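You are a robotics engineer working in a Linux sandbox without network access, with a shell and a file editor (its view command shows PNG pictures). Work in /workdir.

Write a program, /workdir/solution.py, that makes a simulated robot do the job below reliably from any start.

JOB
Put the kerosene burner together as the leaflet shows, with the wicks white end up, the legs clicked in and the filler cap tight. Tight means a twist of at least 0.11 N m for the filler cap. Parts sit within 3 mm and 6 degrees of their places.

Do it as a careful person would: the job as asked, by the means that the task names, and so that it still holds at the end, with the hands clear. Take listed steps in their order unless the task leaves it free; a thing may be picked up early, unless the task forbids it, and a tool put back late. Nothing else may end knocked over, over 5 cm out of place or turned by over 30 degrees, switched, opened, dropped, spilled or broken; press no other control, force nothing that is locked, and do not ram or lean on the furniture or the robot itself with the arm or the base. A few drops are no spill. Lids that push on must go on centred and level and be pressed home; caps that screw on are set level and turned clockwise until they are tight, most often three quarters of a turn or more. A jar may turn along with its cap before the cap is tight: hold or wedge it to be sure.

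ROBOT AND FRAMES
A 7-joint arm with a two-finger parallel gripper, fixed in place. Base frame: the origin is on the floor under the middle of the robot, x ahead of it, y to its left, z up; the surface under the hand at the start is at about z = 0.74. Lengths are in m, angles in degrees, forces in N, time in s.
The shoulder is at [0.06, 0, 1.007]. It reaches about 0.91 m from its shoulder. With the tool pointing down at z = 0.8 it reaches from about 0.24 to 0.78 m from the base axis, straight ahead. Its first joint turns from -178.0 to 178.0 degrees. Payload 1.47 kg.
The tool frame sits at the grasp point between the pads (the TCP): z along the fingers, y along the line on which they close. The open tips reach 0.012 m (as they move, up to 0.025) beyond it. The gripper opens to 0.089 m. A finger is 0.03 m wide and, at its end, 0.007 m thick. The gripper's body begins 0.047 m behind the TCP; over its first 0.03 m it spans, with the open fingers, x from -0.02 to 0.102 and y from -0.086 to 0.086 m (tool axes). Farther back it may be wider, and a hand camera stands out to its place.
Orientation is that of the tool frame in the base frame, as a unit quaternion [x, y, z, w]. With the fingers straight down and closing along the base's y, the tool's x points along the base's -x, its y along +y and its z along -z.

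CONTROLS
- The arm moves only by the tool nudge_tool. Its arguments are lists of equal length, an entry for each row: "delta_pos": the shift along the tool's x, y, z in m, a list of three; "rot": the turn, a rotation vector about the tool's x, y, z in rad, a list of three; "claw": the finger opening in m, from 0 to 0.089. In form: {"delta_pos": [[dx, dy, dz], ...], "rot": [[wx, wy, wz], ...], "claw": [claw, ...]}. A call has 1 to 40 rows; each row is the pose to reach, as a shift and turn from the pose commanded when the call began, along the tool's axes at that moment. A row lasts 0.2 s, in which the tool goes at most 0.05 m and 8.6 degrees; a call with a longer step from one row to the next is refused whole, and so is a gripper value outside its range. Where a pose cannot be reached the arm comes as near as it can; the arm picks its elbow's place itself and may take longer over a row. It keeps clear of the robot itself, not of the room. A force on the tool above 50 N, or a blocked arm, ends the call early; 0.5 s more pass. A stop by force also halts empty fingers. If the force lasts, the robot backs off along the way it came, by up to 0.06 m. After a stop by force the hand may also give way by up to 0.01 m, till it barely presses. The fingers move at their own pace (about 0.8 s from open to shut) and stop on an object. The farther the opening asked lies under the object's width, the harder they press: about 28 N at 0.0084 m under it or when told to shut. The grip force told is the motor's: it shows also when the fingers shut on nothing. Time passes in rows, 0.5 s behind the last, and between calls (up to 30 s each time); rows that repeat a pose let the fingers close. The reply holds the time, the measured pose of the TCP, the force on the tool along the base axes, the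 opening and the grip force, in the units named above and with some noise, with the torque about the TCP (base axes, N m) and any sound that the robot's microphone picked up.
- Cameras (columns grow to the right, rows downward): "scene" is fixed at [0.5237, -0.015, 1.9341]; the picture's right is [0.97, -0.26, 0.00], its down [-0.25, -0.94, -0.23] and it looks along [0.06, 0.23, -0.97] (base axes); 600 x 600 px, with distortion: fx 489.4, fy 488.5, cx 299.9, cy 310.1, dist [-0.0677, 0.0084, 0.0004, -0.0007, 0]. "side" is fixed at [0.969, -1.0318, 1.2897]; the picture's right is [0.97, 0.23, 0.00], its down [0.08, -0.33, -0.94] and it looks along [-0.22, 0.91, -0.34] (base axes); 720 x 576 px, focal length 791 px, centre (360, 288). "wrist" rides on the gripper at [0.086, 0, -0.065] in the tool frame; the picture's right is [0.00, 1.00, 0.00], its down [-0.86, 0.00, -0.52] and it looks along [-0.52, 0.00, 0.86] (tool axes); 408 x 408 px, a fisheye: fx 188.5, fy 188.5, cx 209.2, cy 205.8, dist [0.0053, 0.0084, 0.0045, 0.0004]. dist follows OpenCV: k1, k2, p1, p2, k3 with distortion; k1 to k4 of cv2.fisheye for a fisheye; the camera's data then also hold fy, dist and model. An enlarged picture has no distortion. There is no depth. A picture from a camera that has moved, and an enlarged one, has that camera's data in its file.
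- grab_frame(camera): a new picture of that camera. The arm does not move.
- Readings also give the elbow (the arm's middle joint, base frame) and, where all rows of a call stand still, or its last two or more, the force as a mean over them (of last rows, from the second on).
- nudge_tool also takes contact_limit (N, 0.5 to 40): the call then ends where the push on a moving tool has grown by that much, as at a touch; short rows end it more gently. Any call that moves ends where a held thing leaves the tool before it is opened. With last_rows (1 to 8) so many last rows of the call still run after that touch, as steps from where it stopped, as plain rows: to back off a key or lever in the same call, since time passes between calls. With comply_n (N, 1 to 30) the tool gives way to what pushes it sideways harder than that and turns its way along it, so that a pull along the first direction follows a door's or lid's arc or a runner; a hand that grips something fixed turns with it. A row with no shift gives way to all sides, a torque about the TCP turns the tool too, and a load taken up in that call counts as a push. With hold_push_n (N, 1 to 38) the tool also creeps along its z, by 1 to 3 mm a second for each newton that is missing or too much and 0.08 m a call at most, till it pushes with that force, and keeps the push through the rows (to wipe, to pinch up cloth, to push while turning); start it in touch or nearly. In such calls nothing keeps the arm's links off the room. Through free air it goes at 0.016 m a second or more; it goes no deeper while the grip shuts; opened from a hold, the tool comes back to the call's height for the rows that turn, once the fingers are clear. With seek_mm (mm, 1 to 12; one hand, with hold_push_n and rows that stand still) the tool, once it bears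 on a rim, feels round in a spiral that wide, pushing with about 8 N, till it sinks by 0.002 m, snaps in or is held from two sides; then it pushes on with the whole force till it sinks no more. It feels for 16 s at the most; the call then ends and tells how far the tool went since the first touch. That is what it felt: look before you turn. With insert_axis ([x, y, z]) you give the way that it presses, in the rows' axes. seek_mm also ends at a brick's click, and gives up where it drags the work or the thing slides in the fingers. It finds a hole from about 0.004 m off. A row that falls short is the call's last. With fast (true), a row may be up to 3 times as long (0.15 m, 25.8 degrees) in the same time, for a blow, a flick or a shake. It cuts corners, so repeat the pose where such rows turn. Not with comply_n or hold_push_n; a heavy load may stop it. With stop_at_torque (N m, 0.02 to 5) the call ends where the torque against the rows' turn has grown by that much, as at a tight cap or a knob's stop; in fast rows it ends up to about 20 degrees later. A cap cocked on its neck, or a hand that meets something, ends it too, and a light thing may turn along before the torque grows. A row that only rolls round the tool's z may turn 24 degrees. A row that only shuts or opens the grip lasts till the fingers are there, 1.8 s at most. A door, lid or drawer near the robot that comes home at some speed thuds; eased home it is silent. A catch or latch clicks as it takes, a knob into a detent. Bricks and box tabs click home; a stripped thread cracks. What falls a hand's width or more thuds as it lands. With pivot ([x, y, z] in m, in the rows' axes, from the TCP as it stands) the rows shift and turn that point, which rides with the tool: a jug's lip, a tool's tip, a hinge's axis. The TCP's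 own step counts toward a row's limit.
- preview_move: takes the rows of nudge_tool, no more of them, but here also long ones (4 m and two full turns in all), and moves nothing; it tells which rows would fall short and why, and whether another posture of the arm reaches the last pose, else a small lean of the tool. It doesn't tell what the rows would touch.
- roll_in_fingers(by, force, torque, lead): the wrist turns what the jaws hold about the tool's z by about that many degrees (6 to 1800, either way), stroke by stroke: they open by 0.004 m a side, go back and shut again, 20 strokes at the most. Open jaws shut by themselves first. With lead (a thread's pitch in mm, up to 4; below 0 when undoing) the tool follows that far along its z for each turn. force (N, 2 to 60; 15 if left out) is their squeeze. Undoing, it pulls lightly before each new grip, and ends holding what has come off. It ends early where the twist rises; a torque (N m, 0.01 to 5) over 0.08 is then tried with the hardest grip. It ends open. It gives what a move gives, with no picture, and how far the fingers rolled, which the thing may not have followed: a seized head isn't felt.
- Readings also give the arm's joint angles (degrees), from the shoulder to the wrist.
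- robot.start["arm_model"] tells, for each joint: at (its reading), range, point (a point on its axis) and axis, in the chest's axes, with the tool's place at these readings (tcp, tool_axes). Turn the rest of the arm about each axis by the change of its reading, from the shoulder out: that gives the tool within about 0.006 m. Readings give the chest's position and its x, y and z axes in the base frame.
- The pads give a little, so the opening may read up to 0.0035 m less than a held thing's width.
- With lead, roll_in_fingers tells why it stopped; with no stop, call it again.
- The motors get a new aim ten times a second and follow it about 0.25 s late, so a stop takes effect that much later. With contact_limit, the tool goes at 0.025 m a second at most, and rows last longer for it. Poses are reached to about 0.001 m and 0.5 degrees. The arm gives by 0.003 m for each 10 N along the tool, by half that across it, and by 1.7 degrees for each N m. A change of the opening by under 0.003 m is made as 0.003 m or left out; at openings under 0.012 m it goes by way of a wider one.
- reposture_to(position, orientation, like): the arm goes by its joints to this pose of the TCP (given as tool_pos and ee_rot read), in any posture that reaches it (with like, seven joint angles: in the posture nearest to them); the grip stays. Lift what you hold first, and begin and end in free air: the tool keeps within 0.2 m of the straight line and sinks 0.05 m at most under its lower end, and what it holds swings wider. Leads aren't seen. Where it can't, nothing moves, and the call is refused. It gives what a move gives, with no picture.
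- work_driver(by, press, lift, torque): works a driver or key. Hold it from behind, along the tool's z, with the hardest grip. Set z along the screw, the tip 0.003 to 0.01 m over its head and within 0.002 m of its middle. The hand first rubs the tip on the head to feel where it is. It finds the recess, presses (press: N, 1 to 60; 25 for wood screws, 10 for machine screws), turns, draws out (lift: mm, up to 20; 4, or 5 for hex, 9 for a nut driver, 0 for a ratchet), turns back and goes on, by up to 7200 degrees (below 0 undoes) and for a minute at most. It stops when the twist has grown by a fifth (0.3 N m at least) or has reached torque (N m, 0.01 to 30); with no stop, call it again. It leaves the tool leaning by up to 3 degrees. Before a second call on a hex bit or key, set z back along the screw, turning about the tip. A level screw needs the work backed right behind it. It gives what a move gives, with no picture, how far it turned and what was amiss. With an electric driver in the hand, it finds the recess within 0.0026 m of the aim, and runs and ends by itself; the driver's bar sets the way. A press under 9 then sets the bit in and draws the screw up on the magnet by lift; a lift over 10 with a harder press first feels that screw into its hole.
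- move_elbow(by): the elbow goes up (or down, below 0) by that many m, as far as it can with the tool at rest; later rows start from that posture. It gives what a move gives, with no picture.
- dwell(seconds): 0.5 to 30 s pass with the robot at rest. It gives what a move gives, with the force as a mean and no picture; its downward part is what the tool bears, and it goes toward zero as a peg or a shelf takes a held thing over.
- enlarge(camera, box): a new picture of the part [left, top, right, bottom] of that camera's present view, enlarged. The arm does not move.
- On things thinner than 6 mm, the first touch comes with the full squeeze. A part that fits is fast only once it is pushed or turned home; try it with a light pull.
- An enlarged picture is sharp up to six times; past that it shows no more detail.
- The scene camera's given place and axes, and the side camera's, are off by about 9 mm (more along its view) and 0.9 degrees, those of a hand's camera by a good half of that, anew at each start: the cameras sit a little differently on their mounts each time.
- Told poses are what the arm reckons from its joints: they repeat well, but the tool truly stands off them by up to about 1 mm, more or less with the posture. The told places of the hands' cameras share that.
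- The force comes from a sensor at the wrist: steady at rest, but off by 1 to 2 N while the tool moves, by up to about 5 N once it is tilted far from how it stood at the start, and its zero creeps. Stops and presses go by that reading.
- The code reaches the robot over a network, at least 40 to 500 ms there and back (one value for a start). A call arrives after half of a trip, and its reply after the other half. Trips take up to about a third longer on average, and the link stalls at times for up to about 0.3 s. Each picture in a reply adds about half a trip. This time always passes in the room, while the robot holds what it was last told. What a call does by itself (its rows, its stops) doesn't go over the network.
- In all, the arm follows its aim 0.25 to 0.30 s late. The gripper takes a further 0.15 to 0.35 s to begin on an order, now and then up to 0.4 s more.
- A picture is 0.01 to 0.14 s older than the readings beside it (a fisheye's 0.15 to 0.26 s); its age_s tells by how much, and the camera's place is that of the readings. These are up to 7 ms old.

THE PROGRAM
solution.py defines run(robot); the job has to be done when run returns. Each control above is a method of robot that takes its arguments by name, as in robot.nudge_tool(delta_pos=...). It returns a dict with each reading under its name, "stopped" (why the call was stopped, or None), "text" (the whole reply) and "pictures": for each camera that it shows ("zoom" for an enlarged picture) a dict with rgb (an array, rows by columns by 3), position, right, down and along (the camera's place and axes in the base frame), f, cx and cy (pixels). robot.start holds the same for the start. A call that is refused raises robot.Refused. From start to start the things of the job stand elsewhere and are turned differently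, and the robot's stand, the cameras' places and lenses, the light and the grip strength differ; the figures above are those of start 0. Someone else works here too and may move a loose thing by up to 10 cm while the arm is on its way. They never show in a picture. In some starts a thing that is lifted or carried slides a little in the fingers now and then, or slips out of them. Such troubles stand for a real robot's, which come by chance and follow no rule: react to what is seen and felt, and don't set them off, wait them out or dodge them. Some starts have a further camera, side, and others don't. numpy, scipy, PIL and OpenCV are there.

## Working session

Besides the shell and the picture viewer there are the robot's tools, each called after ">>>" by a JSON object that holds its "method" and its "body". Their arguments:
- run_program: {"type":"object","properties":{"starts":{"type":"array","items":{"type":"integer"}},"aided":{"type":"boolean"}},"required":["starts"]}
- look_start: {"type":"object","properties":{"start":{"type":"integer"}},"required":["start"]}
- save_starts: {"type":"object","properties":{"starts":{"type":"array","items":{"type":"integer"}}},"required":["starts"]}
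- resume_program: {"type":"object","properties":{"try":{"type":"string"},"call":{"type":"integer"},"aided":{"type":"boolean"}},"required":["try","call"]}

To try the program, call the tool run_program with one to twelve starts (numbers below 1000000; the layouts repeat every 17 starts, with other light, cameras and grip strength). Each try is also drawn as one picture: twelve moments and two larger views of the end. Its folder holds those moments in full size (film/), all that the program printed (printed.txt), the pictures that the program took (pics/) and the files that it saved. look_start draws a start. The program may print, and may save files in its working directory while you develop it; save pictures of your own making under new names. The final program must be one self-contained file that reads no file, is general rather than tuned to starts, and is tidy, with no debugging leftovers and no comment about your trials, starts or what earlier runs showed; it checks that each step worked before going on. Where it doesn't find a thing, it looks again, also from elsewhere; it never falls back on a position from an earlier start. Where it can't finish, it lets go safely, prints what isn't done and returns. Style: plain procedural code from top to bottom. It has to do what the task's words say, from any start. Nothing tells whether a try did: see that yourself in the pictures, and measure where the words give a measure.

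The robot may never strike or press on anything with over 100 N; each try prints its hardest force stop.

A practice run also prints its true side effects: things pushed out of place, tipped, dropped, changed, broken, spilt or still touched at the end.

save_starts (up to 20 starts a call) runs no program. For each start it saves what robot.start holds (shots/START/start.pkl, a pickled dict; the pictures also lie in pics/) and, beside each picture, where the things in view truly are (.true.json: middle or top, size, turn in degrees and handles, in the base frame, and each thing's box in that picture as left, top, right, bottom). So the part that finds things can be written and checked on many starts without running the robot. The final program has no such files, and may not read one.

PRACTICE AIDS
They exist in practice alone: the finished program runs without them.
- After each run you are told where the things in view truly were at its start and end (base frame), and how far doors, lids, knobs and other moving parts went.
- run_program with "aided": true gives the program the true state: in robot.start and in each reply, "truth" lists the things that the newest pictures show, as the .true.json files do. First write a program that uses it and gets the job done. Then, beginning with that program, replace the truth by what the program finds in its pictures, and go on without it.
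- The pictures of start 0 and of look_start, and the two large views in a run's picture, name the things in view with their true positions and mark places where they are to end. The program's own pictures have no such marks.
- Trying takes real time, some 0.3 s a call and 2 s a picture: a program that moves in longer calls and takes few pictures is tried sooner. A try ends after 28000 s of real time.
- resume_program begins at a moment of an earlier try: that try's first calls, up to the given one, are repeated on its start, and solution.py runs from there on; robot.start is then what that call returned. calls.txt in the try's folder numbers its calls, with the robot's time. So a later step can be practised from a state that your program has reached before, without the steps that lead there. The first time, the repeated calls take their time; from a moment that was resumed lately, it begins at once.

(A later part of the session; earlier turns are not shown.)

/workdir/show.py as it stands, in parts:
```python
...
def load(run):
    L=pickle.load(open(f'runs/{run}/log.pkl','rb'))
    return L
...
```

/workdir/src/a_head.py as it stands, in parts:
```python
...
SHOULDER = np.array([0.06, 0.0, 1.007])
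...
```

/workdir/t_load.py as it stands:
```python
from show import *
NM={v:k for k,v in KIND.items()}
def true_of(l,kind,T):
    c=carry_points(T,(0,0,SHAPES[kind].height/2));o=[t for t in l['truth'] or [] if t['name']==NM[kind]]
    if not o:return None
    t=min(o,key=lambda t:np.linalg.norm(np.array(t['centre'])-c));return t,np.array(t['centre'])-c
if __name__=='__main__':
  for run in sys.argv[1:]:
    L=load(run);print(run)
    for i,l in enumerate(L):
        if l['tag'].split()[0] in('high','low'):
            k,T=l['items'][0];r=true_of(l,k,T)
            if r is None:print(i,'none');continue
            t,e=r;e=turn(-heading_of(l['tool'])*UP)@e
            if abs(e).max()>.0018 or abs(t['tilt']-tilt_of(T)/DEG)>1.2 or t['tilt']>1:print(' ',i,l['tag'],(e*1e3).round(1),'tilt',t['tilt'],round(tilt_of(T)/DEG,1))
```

>>> {"method": "run_program", "body": {"starts": [47,50,51,52,54,55,56,58,59,61,62,64], "aided": true}}

```text
start 47: the program ran to its end; ended at 838 s after 413 calls; force stops 0; side effects: none; picture: runs/014_start47/film.png
truly, at the start (base frame, m): kerosene tank middle [0.629, 0.262, 0.788], turned -60.0 degrees; wick tube middle [0.32, 0.351, 0.771], turned -44.0 degrees; wick tube middle [0.35, 0.322, 0.771], turned -44.0 degrees; wick tube middle [0.38, 0.293, 0.771], turned -44.0 degrees; wick tube middle [0.349, 0.381, 0.771], turned -44.0 degrees; wick tube middle [0.379, 0.352, 0.771], turned -44.0 degrees; wick tube middle [0.409, 0.323, 0.771], turned -44.0 degrees; inner flame tube middle [0.347, 0.547, 0.775], turned 100.0 degrees; outer flame tube middle [0.479, 0.461, 0.778], turned -130.0 degrees; burner jacket middle [0.433, 0.676, 0.788], turned -1.0 degrees; flame spreader middle [0.849, -0.191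, 0.752], turned 8.0 degrees; pot ring middle [0.894, 0.048, 0.756], turned -147.0 degrees; burner leg middle [0.66, 0.015, 0.813], turned -40.0 degrees; burner leg middle [0.698, -0.017, 0.813], turned -40.0 degrees; burner leg middle [0.736, -0.049, 0.813], turned -40.0 degrees; filler cap middle [0.472, 0.143, 0.748], turned 103.0 degrees
truly, at the end (base frame, m): kerosene tank middle [0.63, 0.262, 0.788], turned -59.0 degrees; wick tube middle [0.65, 0.294, 0.833], turned -145.0 degrees; wick tube middle [0.651, 0.233, 0.833], turned -105.0 degrees; wick tube middle [0.668, 0.264, 0.833], turned -44.0 degrees; wick tube middle [0.616, 0.233, 0.833], turned -130.0 degrees; wick tube middle [0.616, 0.293, 0.833], turned -119.0 degrees; wick tube middle [0.599, 0.263, 0.833], turned -42.0 degrees; inner flame tube middle [0.634, 0.263, 0.865], turned 58.0 degrees; outer flame tube middle [0.634, 0.263, 0.862], turned -148.0 degrees; burner jacket middle [0.633, 0.263, 0.866], turned -49.0 degrees; flame spreader middle [0.633, 0.263, 0.905], turned 43.0 degrees; pot ring middle [0.633, 0.263, 0.941], turned -59.0 degrees; burner leg middle [0.717, 0.313, 0.869], turned -22.0 degrees; burner leg middle [0.634, 0.167, 0.869], turned -34.0 degrees; burner leg middle [0.549, 0.311, 0.869], turned -15.0 degrees; filler cap middle [0.569, 0.193, 0.814], turned 137.0 degrees
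The burner is put together.
fitted 15 time 838.3

start 50: the program ran to its end; ended at 776 s after 320 calls; force stops 0; side effects: none; picture: runs/014_start50/film.png
truly, at the start (base frame, m): kerosene tank middle [0.622, 0.096, 0.788], turned -46.0 degrees; wick tube middle [0.352, 0.221, 0.771], turned -54.0 degrees; wick tube middle [0.377, 0.187, 0.771], turned -54.0 degrees; wick tube middle [0.402, 0.153, 0.771], turned -54.0 degrees; wick tube middle [0.386, 0.246, 0.771], turned -54.0 degrees; wick tube middle [0.411, 0.212, 0.771], turned -54.0 degrees; wick tube middle [0.436, 0.178, 0.771], turned -54.0 degrees; inner flame tube middle [0.223, 0.332, 0.775], turned 144.0 degrees; outer flame tube middle [0.468, 0.317, 0.778], turned -113.0 degrees; burner jacket middle [0.515, 0.553, 0.788], turned 65.0 degrees; flame spreader middle [0.856, -0.268, 0.752], turned 64.0 degrees; pot ring middle [0.907, -0.062, 0.756], turned 44.0 degrees; burner leg middle [0.649, -0.125, 0.813], turned -39.0 degrees; burner leg middle [0.688, -0.157, 0.813], turned -39.0 degrees; burner leg middle [0.726, -0.189, 0.813], turned -39.0 degrees; filler cap middle [0.558, -0.101, 0.748], turned 153.0 degrees
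truly, at the end (base frame, m): kerosene tank middle [0.621, 0.095, 0.788], turned -47.0 degrees; wick tube middle [0.648, 0.072, 0.833], turned -134.0 degrees; wick tube middle [0.658, 0.107, 0.833], turned 5.0 degrees; wick tube middle [0.634, 0.131, 0.833], turned -106.0 degrees; wick tube middle [0.601, 0.123, 0.833], turned -78.0 degrees; wick tube middle [0.59, 0.09, 0.833], turned -33.0 degrees; wick tube middle [0.614, 0.065, 0.833], turned -93.0 degrees; inner flame tube middle [0.624, 0.099, 0.865], turned 93.0 degrees; outer flame tube middle [0.624, 0.099, 0.862], turned -136.0 degrees; burner jacket middle [0.515, 0.553, 0.788], turned 65.0 degrees; flame spreader middle [0.946, -0.273, 0.752], turned 69.0 degrees; pot ring middle [0.907, -0.062, 0.756], turned 44.0 degrees; burner leg middle [0.649, -0.125, 0.813], turned -39.0 degrees; burner leg middle [0.688, -0.157, 0.813], turned -39.0 degrees; burner leg middle [0.726, -0.189, 0.813], turned -39.0 degrees; filler cap middle [0.577, 0.016, 0.814], turned -177.0 degrees
Mishap: there is no way to grip the flame spreader.
Mishap: there is no way to grip the flame spreader.
Mishap: there is no way to grip the flame spreader.
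Mishap: there is no way to grip the flame spreader.
Mishap: there is no way to grip the flame spreader.
Not done: 1 x flame spreader, 1 x pot ring, 1 x burner jacket, 3 x burner leg
fitted 9 time 775.3

start 51: the program ran to its end; ended at 868 s after 395 calls; force stops 0; side effects: none; picture: runs/014_start51/film.png
truly, at the start (base frame, m): kerosene tank middle [0.631, 0.272, 0.788], turned -36.0 degrees; wick tube middle [0.396, 0.474, 0.771], turned -69.0 degrees; wick tube middle [0.412, 0.435, 0.771], turned -69.0 degrees; wick tube middle [0.427, 0.396, 0.771], turned -69.0 degrees; wick tube middle [0.435, 0.49, 0.771], turned -69.0 degrees; wick tube middle [0.451, 0.45, 0.771], turned -69.0 degrees; wick tube middle [0.466, 0.411, 0.771], turned -69.0 degrees; inner flame tube middle [0.266, 0.532, 0.775], turned -16.0 degrees; outer flame tube middle [0.57, 0.527, 0.778], turned -126.0 degrees; burner jacket middle [0.337, 0.655, 0.788], turned 169.0 degrees; flame spreader middle [0.848, -0.158, 0.752], turned 173.0 degrees; pot ring middle [0.884, 0.083, 0.756], turned -57.0 degrees; burner leg middle [0.666, 0.018, 0.813], turned -39.0 degrees; burner leg middle [0.705, -0.014, 0.813], turned -39.0 degrees; burner leg middle [0.744, -0.045, 0.813], turned -39.0 degrees; filler cap middle [0.555, 0.091, 0.748], turned -95.0 degrees
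truly, at the end (base frame, m): kerosene tank middle [0.632, 0.273, 0.788], turned -36.0 degrees; wick tube middle [0.606, 0.296, 0.833], turned -88.0 degrees; wick tube middle [0.666, 0.29, 0.833], turned -64.0 degrees; wick tube middle [0.662, 0.256, 0.833], turned -167.0 degrees; wick tube middle [0.63, 0.242, 0.833], turned -127.0 degrees; wick tube middle [0.603, 0.262, 0.833], turned -67.0 degrees; wick tube middle [0.638, 0.31, 0.833], turned -157.0 degrees; inner flame tube middle [0.634, 0.276, 0.865], turned -61.0 degrees; outer flame tube middle [0.634, 0.277, 0.862], turned 148.0 degrees; burner jacket middle [0.634, 0.276, 0.866], turned 113.0 degrees; flame spreader middle [0.634, 0.276, 0.905], turned -147.0 degrees; pot ring middle [0.634, 0.276, 0.941], turned -36.0 degrees; burner leg middle [0.692, 0.354, 0.869], turned -11.0 degrees; burner leg middle [0.673, 0.187, 0.869], turned -18.0 degrees; burner leg middle [0.538, 0.287, 0.869], turned -13.0 degrees; filler cap middle [0.603, 0.186, 0.814], turned -47.0 degrees
The burner is put together.
fitted 15 time 868.2

start 52: the program ran to its end; ended at 792 s after 393 calls; force stops 0; side effects: none; picture: runs/014_start52/film.png
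truly, at the start (base frame, m): kerosene tank middle [0.465, 0.328, 0.788], turned 38.0 degrees; wick tube middle [0.162, 0.48, 0.771], turned -67.0 degrees; wick tube middle [0.179, 0.441, 0.771], turned -67.0 degrees; wick tube middle [0.195, 0.403, 0.771], turned -67.0 degrees; wick tube middle [0.2, 0.496, 0.771], turned -67.0 degrees; wick tube middle [0.217, 0.458, 0.771], turned -67.0 degrees; wick tube middle [0.234, 0.419, 0.771], turned -67.0 degrees; inner flame tube middle [0.263, 0.562, 0.775], turned 141.0 degrees; outer flame tube middle [0.386, 0.574, 0.778], turned -41.0 degrees; burner jacket middle [0.19, 0.71, 0.788], turned 0.0 degrees; flame spreader middle [0.707, -0.104, 0.752], turned -19.0 degrees; pot ring middle [0.781, 0.107, 0.756], turned -132.0 degrees; burner leg middle [0.548, 0.071, 0.813], turned -40.0 degrees; burner leg middle [0.587, 0.039, 0.813], turned -40.0 degrees; burner leg middle [0.625, 0.007, 0.813], turned -40.0 degrees; filler cap middle [0.719, 0.311, 0.748], turned 80.0 degrees
truly, at the end (base frame, m): kerosene tank middle [0.465, 0.328, 0.788], turned 38.0 degrees; wick tube middle [0.468, 0.296, 0.833], turned -150.0 degrees; wick tube middle [0.431, 0.344, 0.833], turned -89.0 degrees; wick tube middle [0.49, 0.351, 0.833], turned -90.0 degrees; wick tube middle [0.495, 0.317, 0.833], turned -73.0 degrees; wick tube middle [0.436, 0.309, 0.833], turned -57.0 degrees; wick tube middle [0.458, 0.365, 0.833], turned -146.0 degrees; inner flame tube middle [0.463, 0.33, 0.865], turned 103.0 degrees; outer flame tube middle [0.463, 0.33, 0.862], turned -62.0 degrees; burner jacket middle [0.462, 0.33, 0.866], turned -7.0 degrees; flame spreader middle [0.463, 0.331, 0.905], turned 28.0 degrees; pot ring middle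 [0.462, 0.33, 0.941], turned -82.0 degrees; burner leg middle [0.559, 0.344, 0.869], turned -9.0 degrees; burner leg middle [0.404, 0.408, 0.869], turned -2.0 degrees; burner leg middle [0.426, 0.241, 0.869], turned -12.0 degrees; filler cap middle [0.54, 0.276, 0.814], turned 61.0 degrees
The burner is put together.
fitted 15 time 791.8

start 54: the program ran to its end; ended at 605 s after 254 calls; force stops 0; side effects: none; picture: runs/014_start54/film.png
truly, at the start (base frame, m): kerosene tank middle [0.625, 0.26, 0.788], turned -53.0 degrees; wick tube middle [0.324, 0.35, 0.771], turned -40.0 degrees; wick tube middle [0.356, 0.323, 0.771], turned -40.0 degrees; wick tube middle [0.388, 0.296, 0.771], turned -40.0 degrees; wick tube middle [0.35, 0.382, 0.771], turned -40.0 degrees; wick tube middle [0.383, 0.355, 0.771], turned -40.0 degrees; wick tube middle [0.415, 0.328, 0.771], turned -40.0 degrees; inner flame tube middle [0.323, 0.549, 0.775], turned -19.0 degrees; outer flame tube middle [0.469, 0.436, 0.778], turned 52.0 degrees; burner jacket middle [0.512, 0.602, 0.788], turned 134.0 degrees; flame spreader middle [0.865, -0.17, 0.752], turned -33.0 degrees; pot ring middle [0.877, 0.088, 0.756], turned -40.0 degrees; burner leg middle [0.659, 0.023, 0.813], turned -33.0 degrees; burner leg middle [0.701, -0.004, 0.813], turned -33.0 degrees; burner leg middle [0.743, -0.031, 0.813], turned -33.0 degrees; filler cap middle [0.489, 0.124, 0.748], turned 172.0 degrees
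truly, at the end (base frame, m): kerosene tank middle [0.625, 0.259, 0.788], turned -53.0 degrees; wick tube middle [0.662, 0.265, 0.833], turned -46.0 degrees; wick tube middle [0.65, 0.234, 0.833], turned -106.0 degrees; wick tube middle [0.642, 0.293, 0.833], turned -122.0 degrees; wick tube middle [0.608, 0.289, 0.833], turned -67.0 degrees; wick tube middle [0.594, 0.257, 0.833], turned -3.0 degrees; wick tube middle [0.616, 0.23, 0.833], turned -107.0 degrees; inner flame tube middle [0.27, 0.585, 0.766], turned 56.0 degrees; outer flame tube middle [0.469, 0.436, 0.778], turned 52.0 degrees; burner jacket middle [0.512, 0.602, 0.788], turned 134.0 degrees; flame spreader middle [0.865, -0.17, 0.752], turned -33.0 degrees; pot ring middle [0.877, 0.088, 0.756], turned -40.0 degrees; burner leg middle [0.659, 0.023, 0.813], turned -33.0 degrees; burner leg middle [0.701, -0.004, 0.813], turned -33.0 degrees; burner leg middle [0.743, -0.031, 0.813], turned -33.0 degrees; filler cap middle [0.573, 0.185, 0.814], turned -142.0 degrees
Mishap: the inner flame tube slipped out of the fingers.
Mishap: the inner flame tube was not found and taken.
Mishap: the arm did not get where it was sent.
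Mishap: the arm did not get where it was sent.
Mishap: the arm did not get where it was sent.
Not done: 1 x flame spreader, 1 x pot ring, 1 x burner jacket, 1 x outer flame tube, 1 x inner flame tube, 3 x burner leg
The hand is not clear: the arm did not get where it was sent.
fitted 7 time 604.5

start 55: the program ran to its end; ended at 851 s after 392 calls; force stops 0; side effects: none; picture: runs/014_start55/film.png
truly, at the start (base frame, m): kerosene tank middle [0.387, 0.375, 0.788], turned -37.0 degrees; wick tube middle [0.112, 0.513, 0.771], turned -38.0 degrees; wick tube middle [0.145, 0.487, 0.771], turned -38.0 degrees; wick tube middle [0.177, 0.461, 0.771], turned -38.0 degrees; wick tube middle [0.138, 0.546, 0.771], turned -38.0 degrees; wick tube middle [0.171, 0.52, 0.771], turned -38.0 degrees; wick tube middle [0.204, 0.494, 0.771], turned -38.0 degrees; inner flame tube middle [0.017, 0.59, 0.775], turned -151.0 degrees; outer flame tube middle [0.426, 0.683, 0.778], turned 93.0 degrees; burner jacket middle [0.131, 0.687, 0.788], turned -133.0 degrees; flame spreader middle [0.556, 0.023, 0.752], turned 145.0 degrees; pot ring middle [0.661, 0.204, 0.756], turned -45.0 degrees; burner leg middle [0.419, 0.144, 0.813], turned -38.0 degrees; burner leg middle [0.458, 0.114, 0.813], turned -38.0 degrees; burner leg middle [0.498, 0.083, 0.813], turned -38.0 degrees; filler cap middle [0.743, 0.062, 0.748], turned 85.0 degrees
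truly, at the end (base frame, m): kerosene tank middle [0.387, 0.375, 0.788], turned -37.0 degrees; wick tube middle [0.362, 0.398, 0.833], turned -83.0 degrees; wick tube middle [0.422, 0.391, 0.833], turned -61.0 degrees; wick tube middle [0.418, 0.357, 0.833], turned -83.0 degrees; wick tube middle [0.386, 0.343, 0.833], turned -128.0 degrees; wick tube middle [0.358, 0.363, 0.833], turned -68.0 degrees; wick tube middle [0.394, 0.412, 0.833], turned -157.0 degrees; inner flame tube middle [0.389, 0.377, 0.865], turned 148.0 degrees; outer flame tube middle [0.39, 0.377, 0.862], turned 109.0 degrees; burner jacket middle [0.389, 0.377, 0.866], turned -152.0 degrees; flame spreader middle [0.39, 0.377, 0.905], turned 178.0 degrees; pot ring middle [0.39, 0.377, 0.941], turned -37.0 degrees; burner leg middle [0.448, 0.456, 0.869], turned 3.0 degrees; burner leg middle [0.428, 0.289, 0.869], turned -19.0 degrees; burner leg middle [0.293, 0.389, 0.869], turned -1.0 degrees; filler cap middle [0.358, 0.288, 0.814], turned 135.0 degrees
The burner is put together.
fitted 15 time 851.0

start 56: the program ran to its end; ended at 850 s after 414 calls; force stops 0; side effects: none; picture: runs/014_start56/film.png
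truly, at the start (base frame, m): kerosene tank middle [0.578, 0.25, 0.788], turned -48.0 degrees; wick tube middle [0.261, 0.317, 0.771], turned -40.0 degrees; wick tube middle [0.293, 0.29, 0.771], turned -40.0 degrees; wick tube middle [0.326, 0.263, 0.771], turned -40.0 degrees; wick tube middle [0.288, 0.349, 0.771], turned -40.0 degrees; wick tube middle [0.32, 0.322, 0.771], turned -40.0 degrees; wick tube middle [0.352, 0.295, 0.771], turned -40.0 degrees; inner flame tube middle [0.286, 0.457, 0.775], turned 137.0 degrees; outer flame tube middle [0.521, 0.49, 0.778], turned -112.0 degrees; burner jacket middle [0.422, 0.657, 0.788], turned -38.0 degrees; flame spreader middle [0.772, -0.171, 0.752], turned -89.0 degrees; pot ring middle [0.824, 0.102, 0.756], turned -48.0 degrees; burner leg middle [0.604, 0.029, 0.813], turned -42.0 degrees; burner leg middle [0.641, -0.004, 0.813], turned -42.0 degrees; burner leg middle [0.678, -0.038, 0.813], turned -42.0 degrees; filler cap middle [0.725, -0.083, 0.748], turned 76.0 degrees
truly, at the end (base frame, m): kerosene tank middle [0.578, 0.249, 0.788], turned -48.0 degrees; wick tube middle [0.592, 0.284, 0.833], turned -134.0 degrees; wick tube middle [0.604, 0.225, 0.833], turned 175.0 degrees; wick tube middle [0.615, 0.258, 0.833], turned -27.0 degrees; wick tube middle [0.571, 0.218, 0.833], turned -120.0 degrees; wick tube middle [0.558, 0.277, 0.833], turned -110.0 degrees; wick tube middle [0.548, 0.244, 0.833], turned -27.0 degrees; inner flame tube middle [0.581, 0.252, 0.865], turned 101.0 degrees; outer flame tube middle [0.582, 0.251, 0.862], turned -138.0 degrees; burner jacket middle [0.582, 0.251, 0.866], turned -147.0 degrees; flame spreader middle [0.582, 0.251, 0.905], turned -51.0 degrees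; pot ring middle [0.581, 0.251, 0.941], turned -48.0 degrees; burner leg middle [0.653, 0.317, 0.869], turned -18.0 degrees; burner leg middle [0.602, 0.157, 0.869], turned -30.0 degrees; burner leg middle [0.489, 0.281, 0.869], turned -7.0 degrees; filler cap middle [0.533, 0.17, 0.814], turned 153.0 degrees
The burner is put together.
fitted 15 time 849.6

start 58: the program ran to its end; ended at 924 s after 401 calls; force stops 0; side effects: none; picture: runs/014_start58/film.png
truly, at the start (base frame, m): kerosene tank middle [0.415, 0.405, 0.788], turned 130.0 degrees; wick tube middle [0.201, 0.58, 0.771], turned -65.0 degrees; wick tube middle [0.219, 0.542, 0.771], turned -65.0 degrees; wick tube middle [0.236, 0.504, 0.771], turned -65.0 degrees; wick tube middle [0.239, 0.598, 0.771], turned -65.0 degrees; wick tube middle [0.257, 0.56, 0.771], turned -65.0 degrees; wick tube middle [0.274, 0.522, 0.771], turned -65.0 degrees; inner flame tube middle [0.033, 0.518, 0.775], turned -25.0 degrees; outer flame tube middle [0.345, 0.64, 0.778], turned -33.0 degrees; burner jacket middle [0.087, 0.666, 0.788], turned 8.0 degrees; flame spreader middle [0.645, 0.037, 0.752], turned 64.0 degrees; pot ring middle [0.713, 0.237, 0.756], turned -41.0 degrees; burner leg middle [0.485, 0.192, 0.813], turned -47.0 degrees; burner leg middle [0.519, 0.156, 0.813], turned -47.0 degrees; burner leg middle [0.553, 0.119, 0.813], turned -47.0 degrees; filler cap middle [0.563, -0.009, 0.748], turned 32.0 degrees
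truly, at the end (base frame, m): kerosene tank middle [0.415, 0.405, 0.788], turned 130.0 degrees; wick tube middle [0.446, 0.408, 0.833], turned -70.0 degrees; wick tube middle [0.4, 0.37, 0.833], turned -17.0 degrees; wick tube middle [0.389, 0.429, 0.833], turned -82.0 degrees; wick tube middle [0.423, 0.435, 0.833], turned -158.0 degrees; wick tube middle [0.434, 0.376, 0.833], turned -113.0 degrees; wick tube middle [0.378, 0.396, 0.833], turned -83.0 degrees; inner flame tube middle [0.412, 0.403, 0.865], turned -63.0 degrees; outer flame tube middle [0.411, 0.402, 0.862], turned -33.0 degrees; burner jacket middle [0.412, 0.402, 0.866], turned -25.0 degrees; flame spreader middle [0.412, 0.402, 0.905], turned 111.0 degrees; pot ring middle [0.412, 0.402, 0.941], turned 10.0 degrees; burner leg middle [0.395, 0.498, 0.869], turned 8.0 degrees; burner leg middle [0.504, 0.37, 0.869], turned -19.0 degrees; burner leg middle [0.338, 0.34, 0.869], turned -1.0 degrees; filler cap middle [0.464, 0.482, 0.814], turned 82.0 degrees
The burner is put together.
fitted 15 time 923.9

start 59: the program ran to its end; ended at 825 s after 397 calls; force stops 0; side effects: none; picture: runs/014_start59/film.png
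truly, at the start (base frame, m): kerosene tank middle [0.526, 0.18, 0.788], turned -43.0 degrees; wick tube middle [0.302, 0.317, 0.771], turned -36.0 degrees; wick tube middle [0.336, 0.292, 0.771], turned -36.0 degrees; wick tube middle [0.37, 0.267, 0.771], turned -36.0 degrees; wick tube middle [0.327, 0.351, 0.771], turned -36.0 degrees; wick tube middle [0.361, 0.326, 0.771], turned -36.0 degrees; wick tube middle [0.395, 0.301, 0.771], turned -36.0 degrees; inner flame tube middle [0.266, 0.442, 0.775], turned -28.0 degrees; outer flame tube middle [0.587, 0.45, 0.778], turned 128.0 degrees; burner jacket middle [0.35, 0.616, 0.788], turned -164.0 degrees; flame spreader middle [0.782, -0.19, 0.752], turned 11.0 degrees; pot ring middle [0.832, 0.044, 0.756], turned 64.0 degrees; burner leg middle [0.574, -0.062, 0.813], turned -26.0 degrees; burner leg middle [0.619, -0.084, 0.813], turned -26.0 degrees; burner leg middle [0.664, -0.106, 0.813], turned -26.0 degrees; filler cap middle [0.429, 0.042, 0.748], turned -81.0 degrees
truly, at the end (base frame, m): kerosene tank middle [0.526, 0.181, 0.788], turned -44.0 degrees; wick tube middle [0.554, 0.16, 0.833], turned -135.0 degrees; wick tube middle [0.562, 0.193, 0.833], turned -29.0 degrees; wick tube middle [0.537, 0.217, 0.833], turned -103.0 degrees; wick tube middle [0.504, 0.208, 0.833], turned -42.0 degrees; wick tube middle [0.496, 0.174, 0.833], turned -27.0 degrees; wick tube middle [0.521, 0.15, 0.833], turned -95.0 degrees; inner flame tube middle [0.529, 0.184, 0.865], turned -69.0 degrees; outer flame tube middle [0.53, 0.184, 0.862], turned 115.0 degrees; burner jacket middle [0.529, 0.184, 0.866], turned 158.0 degrees; flame spreader middle [0.529, 0.184, 0.905], turned 48.0 degrees; pot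 ring middle [0.529, 0.183, 0.941], turned 76.0 degrees; burner leg middle [0.596, 0.254, 0.869], turned 3.0 degrees; burner leg middle [0.556, 0.09, 0.869], turned 1.0 degrees; burner leg middle [0.435, 0.206, 0.869], turned 14.0 degrees; filler cap middle [0.486, 0.099, 0.814], turned -53.0 degrees
The burner is put together.
fitted 15 time 825.0

start 61: the program ran to its end; ended at 949 s after 415 calls; force stops 0; side effects: none; picture: runs/014_start61/film.png
truly, at the start (base frame, m): kerosene tank middle [0.634, -0.304, 0.788], turned -168.0 degrees; wick tube middle [0.502, 0.133, 0.771], turned -106.0 degrees; wick tube middle [0.49, 0.093, 0.771], turned -106.0 degrees; wick tube middle [0.479, 0.052, 0.771], turned -106.0 degrees; wick tube middle [0.542, 0.122, 0.771], turned -106.0 degrees; wick tube middle [0.531, 0.081, 0.771], turned -106.0 degrees; wick tube middle [0.519, 0.041, 0.771], turned -106.0 degrees; inner flame tube middle [0.458, 0.208, 0.775], turned -177.0 degrees; outer flame tube middle [0.688, -0.085, 0.778], turned -97.0 degrees; burner jacket middle [0.692, 0.197, 0.788], turned -152.0 degrees; flame spreader middle [0.425, -0.666, 0.752], turned -53.0 degrees; pot ring middle [0.598, -0.632, 0.756], turned 179.0 degrees; burner leg middle [0.412, -0.427, 0.813], turned -93.0 degrees; burner leg middle [0.409, -0.477, 0.813], turned -93.0 degrees; burner leg middle [0.406, -0.527, 0.813], turned -93.0 degrees; filler cap middle [0.454, -0.149, 0.748], turned -69.0 degrees
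truly, at the end (base frame, m): kerosene tank middle [0.695, -0.325, 0.788], turned -168.0 degrees; wick tube middle [0.729, -0.322, 0.833], turned -110.0 degrees; wick tube middle [0.684, -0.361, 0.833], turned -124.0 degrees; wick tube middle [0.661, -0.335, 0.833], turned -79.0 degrees; wick tube middle [0.672, -0.302, 0.833], turned -132.0 degrees; wick tube middle [0.706, -0.295, 0.833], turned 162.0 degrees; wick tube middle [0.718, -0.353, 0.833], turned -131.0 degrees; inner flame tube middle [0.695, -0.329, 0.865], turned 132.0 degrees; outer flame tube middle [0.695, -0.329, 0.862], turned -100.0 degrees; burner jacket middle [0.696, -0.327, 0.866], turned 122.0 degrees; flame spreader middle [0.696, -0.329, 0.905], turned -18.0 degrees; pot ring middle [0.695, -0.329, 0.941], turned -168.0 degrees; burner leg middle [0.716, -0.423, 0.869], turned -98.0 degrees; burner leg middle [0.767, -0.264, 0.869], turned -47.0 degrees; burner leg middle [0.603, -0.298, 0.869], turned -71.0 degrees; filler cap middle [0.649, -0.245, 0.814], turned -93.0 degrees
The burner is put together.
fitted 15 time 949.2

start 62: the program ran to its end; ended at 859 s after 409 calls; force stops 0; side effects: none; picture: runs/014_start62/film.png
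truly, at the start (base frame, m): kerosene tank middle [0.568, 0.146, 0.788], turned 44.0 degrees; wick tube middle [0.243, 0.248, 0.771], turned -41.0 degrees; wick tube middle [0.275, 0.22, 0.771], turned -41.0 degrees; wick tube middle [0.307, 0.193, 0.771], turned -41.0 degrees; wick tube middle [0.27, 0.28, 0.771], turned -41.0 degrees; wick tube middle [0.302, 0.252, 0.771], turned -41.0 degrees; wick tube middle [0.334, 0.225, 0.771], turned -41.0 degrees; inner flame tube middle [0.333, 0.47, 0.775], turned 136.0 degrees; outer flame tube middle [0.47, 0.351, 0.778], turned 67.0 degrees; burner jacket middle [0.508, 0.546, 0.788], turned 149.0 degrees; flame spreader middle [0.754, -0.264, 0.752], turned 151.0 degrees; pot ring middle [0.857, 0.009, 0.756], turned -27.0 degrees; burner leg middle [0.61, -0.067, 0.813], turned -46.0 degrees; burner leg middle [0.645, -0.103, 0.813], turned -46.0 degrees; burner leg middle [0.68, -0.139, 0.813], turned -46.0 degrees; filler cap middle [0.524, -0.073, 0.748], turned 128.0 degrees
truly, at the end (base frame, m): kerosene tank middle [0.566, 0.146, 0.788], turned 43.0 degrees; wick tube middle [0.556, 0.182, 0.833], turned -96.0 degrees; wick tube middle [0.588, 0.173, 0.833], turned -13.0 degrees; wick tube middle [0.531, 0.159, 0.833], turned -49.0 degrees; wick tube middle [0.571, 0.115, 0.833], turned -96.0 degrees; wick tube middle [0.538, 0.126, 0.833], turned 34.0 degrees; wick tube middle [0.596, 0.139, 0.833], turned -4.0 degrees; inner flame tube middle [0.564, 0.15, 0.865], turned 93.0 degrees; outer flame tube middle [0.563, 0.149, 0.862], turned 52.0 degrees; burner jacket middle [0.563, 0.149, 0.866], turned 101.0 degrees; flame spreader middle [0.563, 0.149, 0.905], turned -171.0 degrees; pot ring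 middle [0.563, 0.149, 0.941], turned -77.0 degrees; burner leg middle [0.658, 0.171, 0.869], turned -29.0 degrees; burner leg middle [0.498, 0.22, 0.869], turned 1.0 degrees; burner leg middle [0.535, 0.056, 0.869], turned -13.0 degrees; filler cap middle [0.646, 0.101, 0.814], turned 137.0 degrees
The burner is put together.
fitted 15 time 859.4

start 64: the program ran to its end; ended at 907 s after 442 calls; force stops 0; side effects: none; picture: runs/014_start64/film.png
truly, at the start (base frame, m): kerosene tank middle [0.629, 0.262, 0.788], turned -60.0 degrees; wick tube middle [0.32, 0.351, 0.771], turned -44.0 degrees; wick tube middle [0.35, 0.322, 0.771], turned -44.0 degrees; wick tube middle [0.38, 0.292, 0.771], turned -44.0 degrees; wick tube middle [0.349, 0.381, 0.771], turned -44.0 degrees; wick tube middle [0.379, 0.352, 0.771], turned -44.0 degrees; wick tube middle [0.409, 0.323, 0.771], turned -44.0 degrees; inner flame tube middle [0.347, 0.547, 0.775], turned 100.0 degrees; outer flame tube middle [0.479, 0.461, 0.778], turned -130.0 degrees; burner jacket middle [0.433, 0.676, 0.788], turned -1.0 degrees; flame spreader middle [0.849, -0.192, 0.752], turned 8.0 degrees; pot ring middle [0.894, 0.048, 0.756], turned -147.0 degrees; burner leg middle [0.66, 0.015, 0.813], turned -40.0 degrees; burner leg middle [0.698, -0.017, 0.813], turned -40.0 degrees; burner leg middle [0.736, -0.049, 0.813], turned -40.0 degrees; filler cap middle [0.472, 0.143, 0.748], turned 103.0 degrees
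truly, at the end (base frame, m): kerosene tank middle [0.63, 0.261, 0.788], turned -59.0 degrees; wick tube middle [0.651, 0.294, 0.833], turned -142.0 degrees; wick tube middle [0.652, 0.234, 0.833], turned -105.0 degrees; wick tube middle [0.669, 0.264, 0.833], turned -43.0 degrees; wick tube middle [0.617, 0.234, 0.833], turned -127.0 degrees; wick tube middle [0.616, 0.292, 0.833], turned -120.0 degrees; wick tube middle [0.6, 0.262, 0.833], turned -44.0 degrees; inner flame tube middle [0.634, 0.263, 0.865], turned 64.0 degrees; outer flame tube middle [0.634, 0.263, 0.862], turned -161.0 degrees; burner jacket middle [0.634, 0.263, 0.866], turned -20.0 degrees; flame spreader middle [0.634, 0.263, 0.905], turned 48.0 degrees; pot ring middle [0.634, 0.263, 0.941], turned -59.0 degrees; burner leg middle [0.717, 0.313, 0.869], turned -19.0 degrees; burner leg middle [0.635, 0.166, 0.869], turned -32.0 degrees; burner leg middle [0.549, 0.31, 0.869], turned -13.0 degrees; filler cap middle [0.57, 0.193, 0.814], turned 116.0 degrees
Mishap: the outer flame tube slipped out of the fingers.
The burner is put together.
fitted 15 time 907.2
```

```bash
cd /workdir; tail -32 runs/014_start54/log.txt | cut -c1-260; echo; grep -B6 -A6 MISHAP runs/014_start64/log.txt | cut -c1-220; tail -22 runs/014_start54/calls.txt | cut -c1-250
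```

```text
[486]   find outer [0.76, 0.09, 0.1]
[486]   find wick [0.67, 0.02, 0.01]
[486] #39 wide wick
[493] #40 near wick 0.76 [-0.182  0.043 -0.044]
[500] gripped wick 0.012 26.00 lean 0
[510] #41 high wick tank 0.86 [ 0.6 -0. ] -0.0
[512] #42 low wick tank 0.91 [-0.2 -0.2] -0.0
[519] insert wick True short 0.1 [-0.4, 0.0, 1.0] 0.012
[526] #43 seat wick 0.87 [-0.163 -0.012 -1.006] 0.53
[535]   find jacket [0.35, 0.28, 0.09]
[535]   find outer [0.83, 0.08, 0.2]
[535]   find inner [0.6, 0.2, 0.23]
[535] #44 wide inner
[540] #45 near inner 0.62 [ 0.062  0.688 -0.077]
[547] gripped inner 0.0512 25.30 lean 0
[550] STOPPED stopped in row 8: the held thing left the tool; the commanded pose is now the measured one
[550] MISHAP the inner flame tube slipped out of the fingers
[550] #46 mishap
[556] #47 scene
[556] survey [('spreader', [0.869, -0.175]), ('ring', [0.881, 0.087]), ('jacket', [0.512, 0.605]), ('outer', [0.47, 0.44]), ('inner', [0.226, 0.809]), ('leg', [0.659, 0.025]), ('leg', [0.703, -0.002]), ('leg', [0.743, -0.031])] tank [0.629 0.261]
[583]   find inner [0.24, 0.2, 0.07]
[583] #48 wide inner
[583] MISHAP the inner flame tube was not found and taken
[583] #49 mishap
[589] #50 scene
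[589] survey [('spreader', [0.869, -0.175]), ('ring', [0.881, 0.089]), ('jacket', [0.512, 0.605]), ('outer', [0.47, 0.44]), ('inner', [0.158, -0.04]), ('leg', [0.659, 0.025]), ('leg', [0.703, -0.002]), ('leg', [0.743, -0.031])] tank [0.629 0.261]
[599] MISHAP the arm did not get where it was sent
[599] #51 mishap
[600] MISHAP the arm did not get where it was sent
[600] #52 mishap
[602] MISHAP the arm did not get where it was sent
[602] #53 mishap

[555]   find outer [0.88, 0.35, 0.3]
[555] #55 wide outer
[560] #56 near outer 0.83 [ 0.168  0.552 -0.234]
[566] gripped outer 0.0053 22.70 lean 0
[571] HEARD ['heard: thud']
[571] STOPPED stopped in row 9: the held thing left the tool; the commanded pose is now the measured one
[571] MISHAP the outer flame tube slipped out of the fingers
[571] #57 mishap
[575] #58 scene
[575] survey [('spreader', [0.851, -0.188]), ('ring', [0.897, 0.046]), ('jacket', [0.436, 0.675]), ('outer', [0.475, 0.427]), ('leg', [0.665, 0.007]), ('leg', [0.739, -0.051]), ('leg', [0.7, -0.02])] tank [0.635 0.264]
[593]   find outer [0.85, 0.33, 0.31]
[593] #59 wide outer
[598] #60 near outer 0.88 [ 0.103  0.786 -0.25 ]
233 556.8 s enlarge
234 557.3 s enlarge
235 557.8 s enlarge
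236 570.5 s nudge_tool
237 579.4 s nudge_tool
238 581.4 s nudge_tool
239 583.3 s reposture_to
240 583.6 s enlarge
241 584.4 s enlarge
242 586.0 s nudge_tool
243 588.7 s reposture_to
244 589.0 s enlarge
245 589.5 s enlarge
246 589.9 s enlarge
247 590.4 s enlarge
248 598.6 s nudge_tool
249 598.9 s enlarge
250 600.5 s nudge_tool
251 600.9 s enlarge
252 602.5 s nudge_tool
253 602.8 s enlarge
254 604.5 s nudge_tool
```

View /workdir/runs/014_start54/film.png

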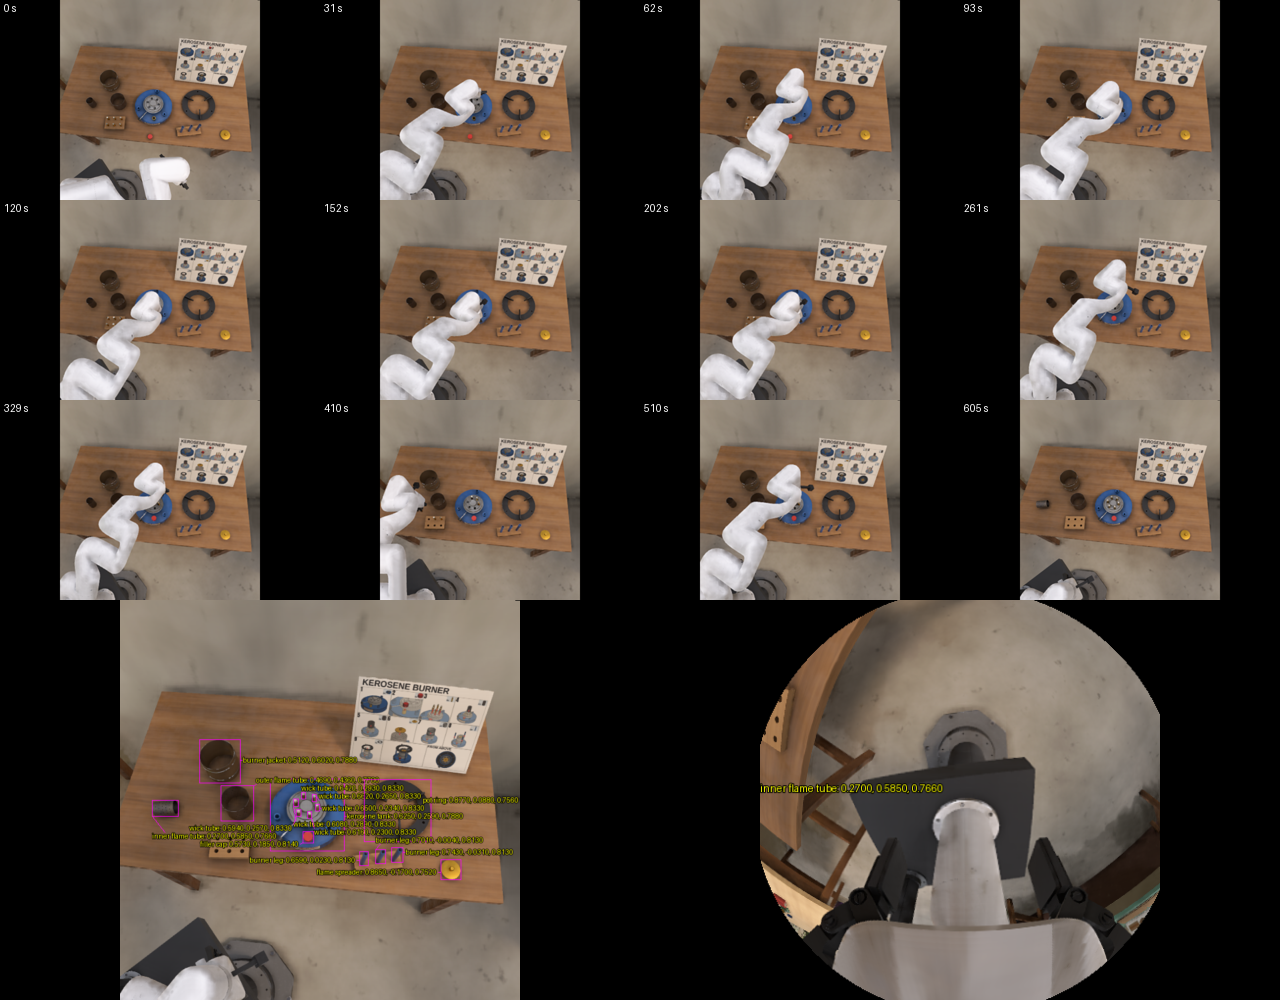

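```bash
cd /workdir && for f in runs/01[1-4]*/log.txt; do grep -H -B3 -A1 -E "left the tool|slipped|SLIP|LOST IT" $f | cut -c1-200; done | grep -v "013_" | head -70; echo; cat runs/014_start54/calls.txt | sed -n 220,232p; ls runs/014_start54 runs/014_start54/film
```

```text
runs/011_start2/log.txt-[562] #44 near inner 0.72 [ 0.472  0.214 -0.065]
runs/011_start2/log.txt-[571] gripped inner 0.0511 27.50 lean 0
runs/011_start2/log.txt-[575] HEARD ['heard: thud']
runs/011_start2/log.txt:[575] STOPPED stopped in row 6: the held thing left the tool; the commanded pose is now the measured one
runs/011_start2/log.txt-[580] DROPPED inner 0.00 []
--
runs/011_start2/log.txt-[954] #80 wide ring
runs/011_start2/log.txt-[959] #81 near ring 0.80 [-0.108  0.208 -0.475]
runs/011_start2/log.txt-[968] gripped ring 0.0396 27.00 lean 20
runs/011_start2/log.txt:[974] STOPPED stopped in row 9: the held thing left the tool; the commanded pose is now the measured one
runs/011_start2/log.txt-[978] DROPPED ring 0.00 []
runs/011_start9/log.txt-[535] #58 wide spreader
runs/011_start9/log.txt-[538] #59 near spreader 0.84 [0.029 0.931 0.025]
runs/011_start9/log.txt-[543] gripped spreader 0.0136 27.70 lean 40
runs/011_start9/log.txt:[546] STOPPED stopped in row 8: the held thing left the tool; the commanded pose is now the measured one
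runs/011_start9/log.txt-[554] DROPPED spreader 0.00 []
runs/012_start2/log.txt-[579] #45 near inner 0.71 [0.125 0.303 0.104]
runs/012_start2/log.txt-[587] gripped inner 0.0508 27.50 lean 0
runs/012_start2/log.txt-[593] HEARD ['heard: thud']
runs/012_start2/log.txt:[593] STOPPED stopped in row 8: the held thing left the tool; the commanded pose is now the measured one
runs/012_start2/log.txt:[593] MISHAP the inner flame tube slipped out of the fingers
runs/012_start2/log.txt-[593] #46 mishap
runs/014_start54/log.txt-[535] #44 wide inner
runs/014_start54/log.txt-[540] #45 near inner 0.62 [ 0.062  0.688 -0.077]
runs/014_start54/log.txt-[547] gripped inner 0.0512 25.30 lean 0
runs/014_start54/log.txt:[550] STOPPED stopped in row 8: the held thing left the tool; the commanded pose is now the measured one
runs/014_start54/log.txt:[550] MISHAP the inner flame tube slipped out of the fingers
runs/014_start54/log.txt-[550] #46 mishap
runs/014_start64/log.txt-[560] #56 near outer 0.83 [ 0.168  0.552 -0.234]
runs/014_start64/log.txt-[566] gripped outer 0.0053 22.70 lean 0
runs/014_start64/log.txt-[571] HEARD ['heard: thud']
runs/014_start64/log.txt:[571] STOPPED stopped in row 9: the held thing left the tool; the commanded pose is now the measured one
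runs/014_start64/log.txt:[571] MISHAP the outer flame tube slipped out of the fingers
runs/014_start64/log.txt-[571] #57 mishap

220 533.8 s nudge_tool
221 535.1 s reposture_to
222 535.4 s enlarge
223 539.7 s nudge_tool
224 540.0 s enlarge
225 541.9 s nudge_tool
226 544.9 s nudge_tool
227 547.1 s nudge_tool
228 549.8 s nudge_tool
229 550.2 s enlarge
230 552.5 s nudge_tool
231 555.9 s reposture_to
232 556.2 s enlarge
runs/014_start54:
calls.txt
film
film.png
log.pkl
log.txt
pics
printed.txt
solution.py

runs/014_start54/film:
00_0s.png
01_31s.png
02_62s.png
03_93s.png
04_120s.png
05_152s.png
06_202s.png
07_261s.png
08_329s.png
09_410s.png
10_510s.png
11_605s.png
```

```bash
cd /workdir && cat t_true.py; cat x_drop.py; cat t_sc.py; cat show.py; cat ed.py build.py
```

```text
from t_load import *
# truth of the held part against the NOMINAL grip (as taken), heading frame, mm
for run in sys.argv[1:]:
    L=load(run);print(run);prev=None
    for i,l in enumerate(L):
        if l["tag"].split()[0] in('high','low'):
            k,g=l['taken'];T=l['tool']@g;r=true_of(l,k,T)
            if r is None:print(i,'none');continue
            t,e=r;e=turn(-heading_of(l['tool'])*UP)@e
            key=(k,g.tobytes())
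            if key!=prev or np.abs(e-pe).max()>.001: print('  ',i,l['tag'],(e*1e3).round(1),'tilt',t['tilt'],'gap',l['gap'])
            prev=key;pe=e


def run(robot):
    vars(S).update(robot=robot, mount=np.eye(4), scene_error=np.eye(4), table=TABLE_HEIGHT, hand_tint=None,
                   tank=None, board=None, loose=[], fitted=[], emptied=[], load=None, claw=OPEN, tight=False)
    note(robot.start)
    S.aim = S.at.copy()
    S.camera = inverse(S.at) @ view_of(robot.start['pictures']['wrist']).told
    rng = np.random.default_rng(int(S.at[0, 3] * 1e5))
    persist(learn_camera)
    global COUNTS
    order = [s for s in seats() if s[0] != 'ring']
    order = [order[i] for i in (7, 8, 10, 9, 0, 1, 2, 3, 4, 5, 11, 12, 13)]
    counts = dict(COUNTS)
    for kind, seat in order:
        try:
            take(kind, seat)
            f = rng.uniform(0.15, 1)
            top = drawn_in(overhead(S.aim, S.load), S.load)
            load = S.load
            if f < 0.5:
                move(between(S.aim, top, f * 2))
                S.load = None
                set_fingers(S.way.hold.width + 0.004)
            else:
                move(top)
                goal = drawn_in(overhead(tool_for(HANDLING[kind].entry), S.load), S.load)
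                goal = pose(goal[:3, 3], top[:3, :3])
                rows = glide(top, between(top, goal, 0.6))
                n = int(len(rows) * (f - 0.5) * 1.2)
                S.load = None
                rows = [inverse(S.aim) @ r for r in rows]
                note(robot.nudge_tool(delta_pos=[r[:3, 3].tolist() for r in rows], rot=[turn_vector(r[:3, :3]).tolist() for r in rows],
                                      claw=[0.0 if i < n else S.way.hold.width + 0.004 for i in range(len(rows))]))
                S.aim = S.aim @ rows[-1]
            COUNTS[kind] -= 1
            say('DROP', kind, f, 'foot', (S.at @ load[1])[:3, 3].round(3).tolist(), 'from', S.way.start[:3, 3].round(3).tolist())
            set_fingers(OPEN)
            move(drawn_in(overhead(S.aim)))
        except Mishap as m:
            say('MISHAP', m)
    COUNTS.update(counts)
    survey()
    truth = robot.grab_frame(camera='scene')['truth']
    LOG[-1]['truth'] = truth
    for t in truth:
        say('END', t['name'], t['centre'], t['tilt'], t['yaw'], t['size'])
    for t in truth:
        c = np.array(t['centre'])
        if t['tilt'] > 20 and c[2] > 0.7:
            try:
                above = drawn_in(pose((c[0], c[1], S.table + 0.17), hand_axes(bearing(c) + rng.uniform(-2, 2))))
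                travel(above, OPEN)
                record('fallen ' + t['name'], look(around(c, 0.12, 0.03)), [])
            except Mishap as m:
                say('MISHAP', m)
    finish_log()
from show import *
def scene_view(l):
    v=Bag(**l['view']);v.image=cv2.imdecode(v.image,1).astype(np.float32);v.tones=20*np.sqrt(v.image+10);v.maps={};return v
if __name__=='__main__':
  ims=[]
  for run in sys.argv[1:]:
    l=[l for l in load(run) if l['tag']=='scene'][-1];v=scene_view(l);c=project(v,l['tank'][None,:3,3])[0][0].astype(int)
    im=np.pad(v.image,((500,500),(500,500),(0,0)))[c[1]+500-300:c[1]+500+260,c[0]+500-400:c[0]+500+400];ims.append(im[...,::-1].astype(np.uint8))
  cv2.imwrite('v/a.png',np.vstack([np.hstack(ims[:2]),np.hstack(ims[2:])]))
from dev import *
import sys
def load(run):
    L=pickle.load(open(f'runs/{run}/log.pkl','rb'))
    return L
def restore(l):
    S.mount,S.table,S.hand_tint,S.tank,S.board,S.fitted,S.load=l['mount'],l['table'],l['tint'],l['tank'],l['board'],list(l['fitted']),l['load']
    S.loose=[Bag(kind=k,frame=T) for k,T in l['loose']];S.at=l['tool'];S.aim=l['aim'];S.reply={}
    S.camera=pose((.086,0,-.065),np.array([[0,1,0],[-.856,0,-.517],[-.517,0,.856]]).T)
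    return view_of(dict(l['pic'],rgb=cv2.imdecode(l['pic']['rgb'],1)),l['tool'],l['gap'])
if __name__=='__main__':
    ims=[];bare=False
    for a in sys.argv[1:]:
        if a=='raw':bare=not bare;continue
        if 'start' in a:L=load(a);continue
        l=L[int(a)];v=restore(l);ims.append(draw(v,[] if bare else l['items'],[t for t in things_but() if t[0]!='tank' or all(k!='tank' for k,_ in l['items'])] if l['tag']!='cal' and l['tag'][:4] not in('wide','near') else [],k=1.5,text=a+' '+l['tag']))
    mont(ims,'v/a.png',3 if len(ims)!=4 else 2,612 if len(ims)<7 else 500)
def sub(f,a,b):
    f='/workdir/src/'+f if not f.startswith(('src','/')) else f
    s=open(f).read();assert s.count(a)==1,(f,s.count(a),a);open(f,'w').write(s.replace(a,b))
def cut(f,a,b,new=''):
    f='/workdir/src/'+f
    s=open(f).read();assert s.count(a)==1,(f,s.count(a),a);i=s.index(a);j=len(s) if b is None else s.index(b,i+1);open(f,'w').write(s[:i]+new+s[j:])
import glob,sys,re
final='final' in sys.argv
files=[f for f in sorted(glob.glob('/workdir/src/*.py')) if not(final and 'z_debug' in f)]
text=''.join(open(f).read() for f in files)
if final:text=''.join(l for l in text.splitlines(True) if '#DBG' not in l)
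compile(text,'solution.py','exec');open('/workdir/solution.py','w').write(text);print(len(text.splitlines()),'lines')
```

```bash
cd /workdir && cat > t_moves.py <<'EOF'
from show import *
import glob
# mover events: loose things whose true place changed between looks
for f in sorted(glob.glob('runs/01[124]*/log.pkl')):
    L=pickle.load(open(f,'rb'));seen={};out=[]
    for l in L:
        for t in (l.get('truth') or []):
            n=t['name'];c=np.array(t['centre'])
            if n in('wick tube','burner leg') or c[2]>0.8 or 'leaf' in n:continue
            if n in seen and np.linalg.norm((c-seen[n])[:2])>0.02 and abs(c[2]-seen[n][2])<0.003:
                r0=np.linalg.norm(seen[n][:2]-SHOULDER[:2]);r1=np.linalg.norm(c[:2]-SHOULDER[:2])
                out.append(f"{n}@{l['time']:.0f} {((c-seen[n])[:2]*1e3).round()} r {r0:.2f}->{r1:.2f}")
            seen[n]=c
    print(f.split('/')[1],'; '.join(out))
EOF
python3 t_moves.py; python3 t_true.py $(cd runs; ls -d 014_*) | awk '/^014/{print;next}{s=$0; gsub(/[\[\]]/," ",s); n=split(s,a," "); if (a[4]^2+a[5]^2+a[6]^2>6 || a[8]>2.5) print}' | cut -c1-100 | head -70
```

```text
011_start1 
011_start10 
011_start11 outer flame tube@493 [-57. -20.] r 0.54->0.48
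011_start13 
011_start14 
011_start2 pot ring@999 [-58.  15.] r 0.82->0.76
011_start3 
011_start4 
011_start5 
011_start6 
011_start8 
011_start9 
012_start12 pot ring@836 [-45.   3.] r 0.82->0.78
012_start13 
012_start14 kerosene tank@18 [-49.  23.] r 0.63->0.58; kerosene tank@26 [-31.  14.] r 0.58->0.56; pot ring@857 [-47.   3.] r 0.87->0.82
012_start15 outer flame tube@467 [79. 56.] r 0.48->0.57; pot ring@845 [-42.   5.] r 0.81->0.77
012_start16 
012_start2 pot ring@1006 [-45.   4.] r 0.82->0.78
012_start6 
012_start9 
014_start47 pot ring@802 [-44.  17.] r 0.84->0.79
014_start50 flame spreader@657 [90. -5.] r 0.84->0.93
014_start51 
014_start52 
014_start54 
014_start55 
014_start56 
014_start58 inner flame tube@543 [ 58. -41.] r 0.52->0.48
014_start59 
014_start61 kerosene tank@20 [ 60. -21.] r 0.65->0.71; pot ring@908 [-29.  34.] r 0.83->0.79
014_start62 pot ring@822 [-47.   0.] r 0.80->0.75
014_start64 filler cap@72 [-5. 89.] r 0.44->0.47; pot ring@871 [-42.  18.] r 0.84->0.79
014_start47
014_start50
014_start51
   52 high outer [ 0.1 -1.1 -6.8] tilt 0 gap 0.0052
   62 high jacket [ -0.6   4.4 -14.3] tilt 7 gap 0.0052
   63 low jacket [-1.2  0.8 -9.2] tilt 3 gap 0.0048
   75 high leg [  0.8  -0.9 -13.6] tilt 1 gap 0.0144
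   79 high ring [-0.9  0.3 -4.9] tilt 4 gap 0.006
014_start52
   17 low wick [1.4 0.1 2.1] tilt 1 gap 0.012
   74 high leg [-1.   0.1 -9.6] tilt 0 gap 0.0147
   75 low leg [ 0.3 -0.1 -9.9] tilt 0 gap 0.0147
014_start54
014_start55
   51 high outer [-3.3  0.   0.6] tilt 1 gap 0.0056
   78 high ring [-0.3 -0.9 -2.3] tilt 2 gap 0.0059
014_start56
014_start58
   77 high leg [  0.2   0.  -11.1] tilt 0 gap 0.0148
   78 low leg [  0.9  -0.3 -10.1] tilt 0 gap 0.0148
014_start59
   62 high jacket [-1.6 -0.3 -7.8] tilt 2 gap 0.0049
014_start61
   70 high leg [-0.3  0.6 -2.4] tilt 0 gap 0.0147
014_start62
014_start64
```

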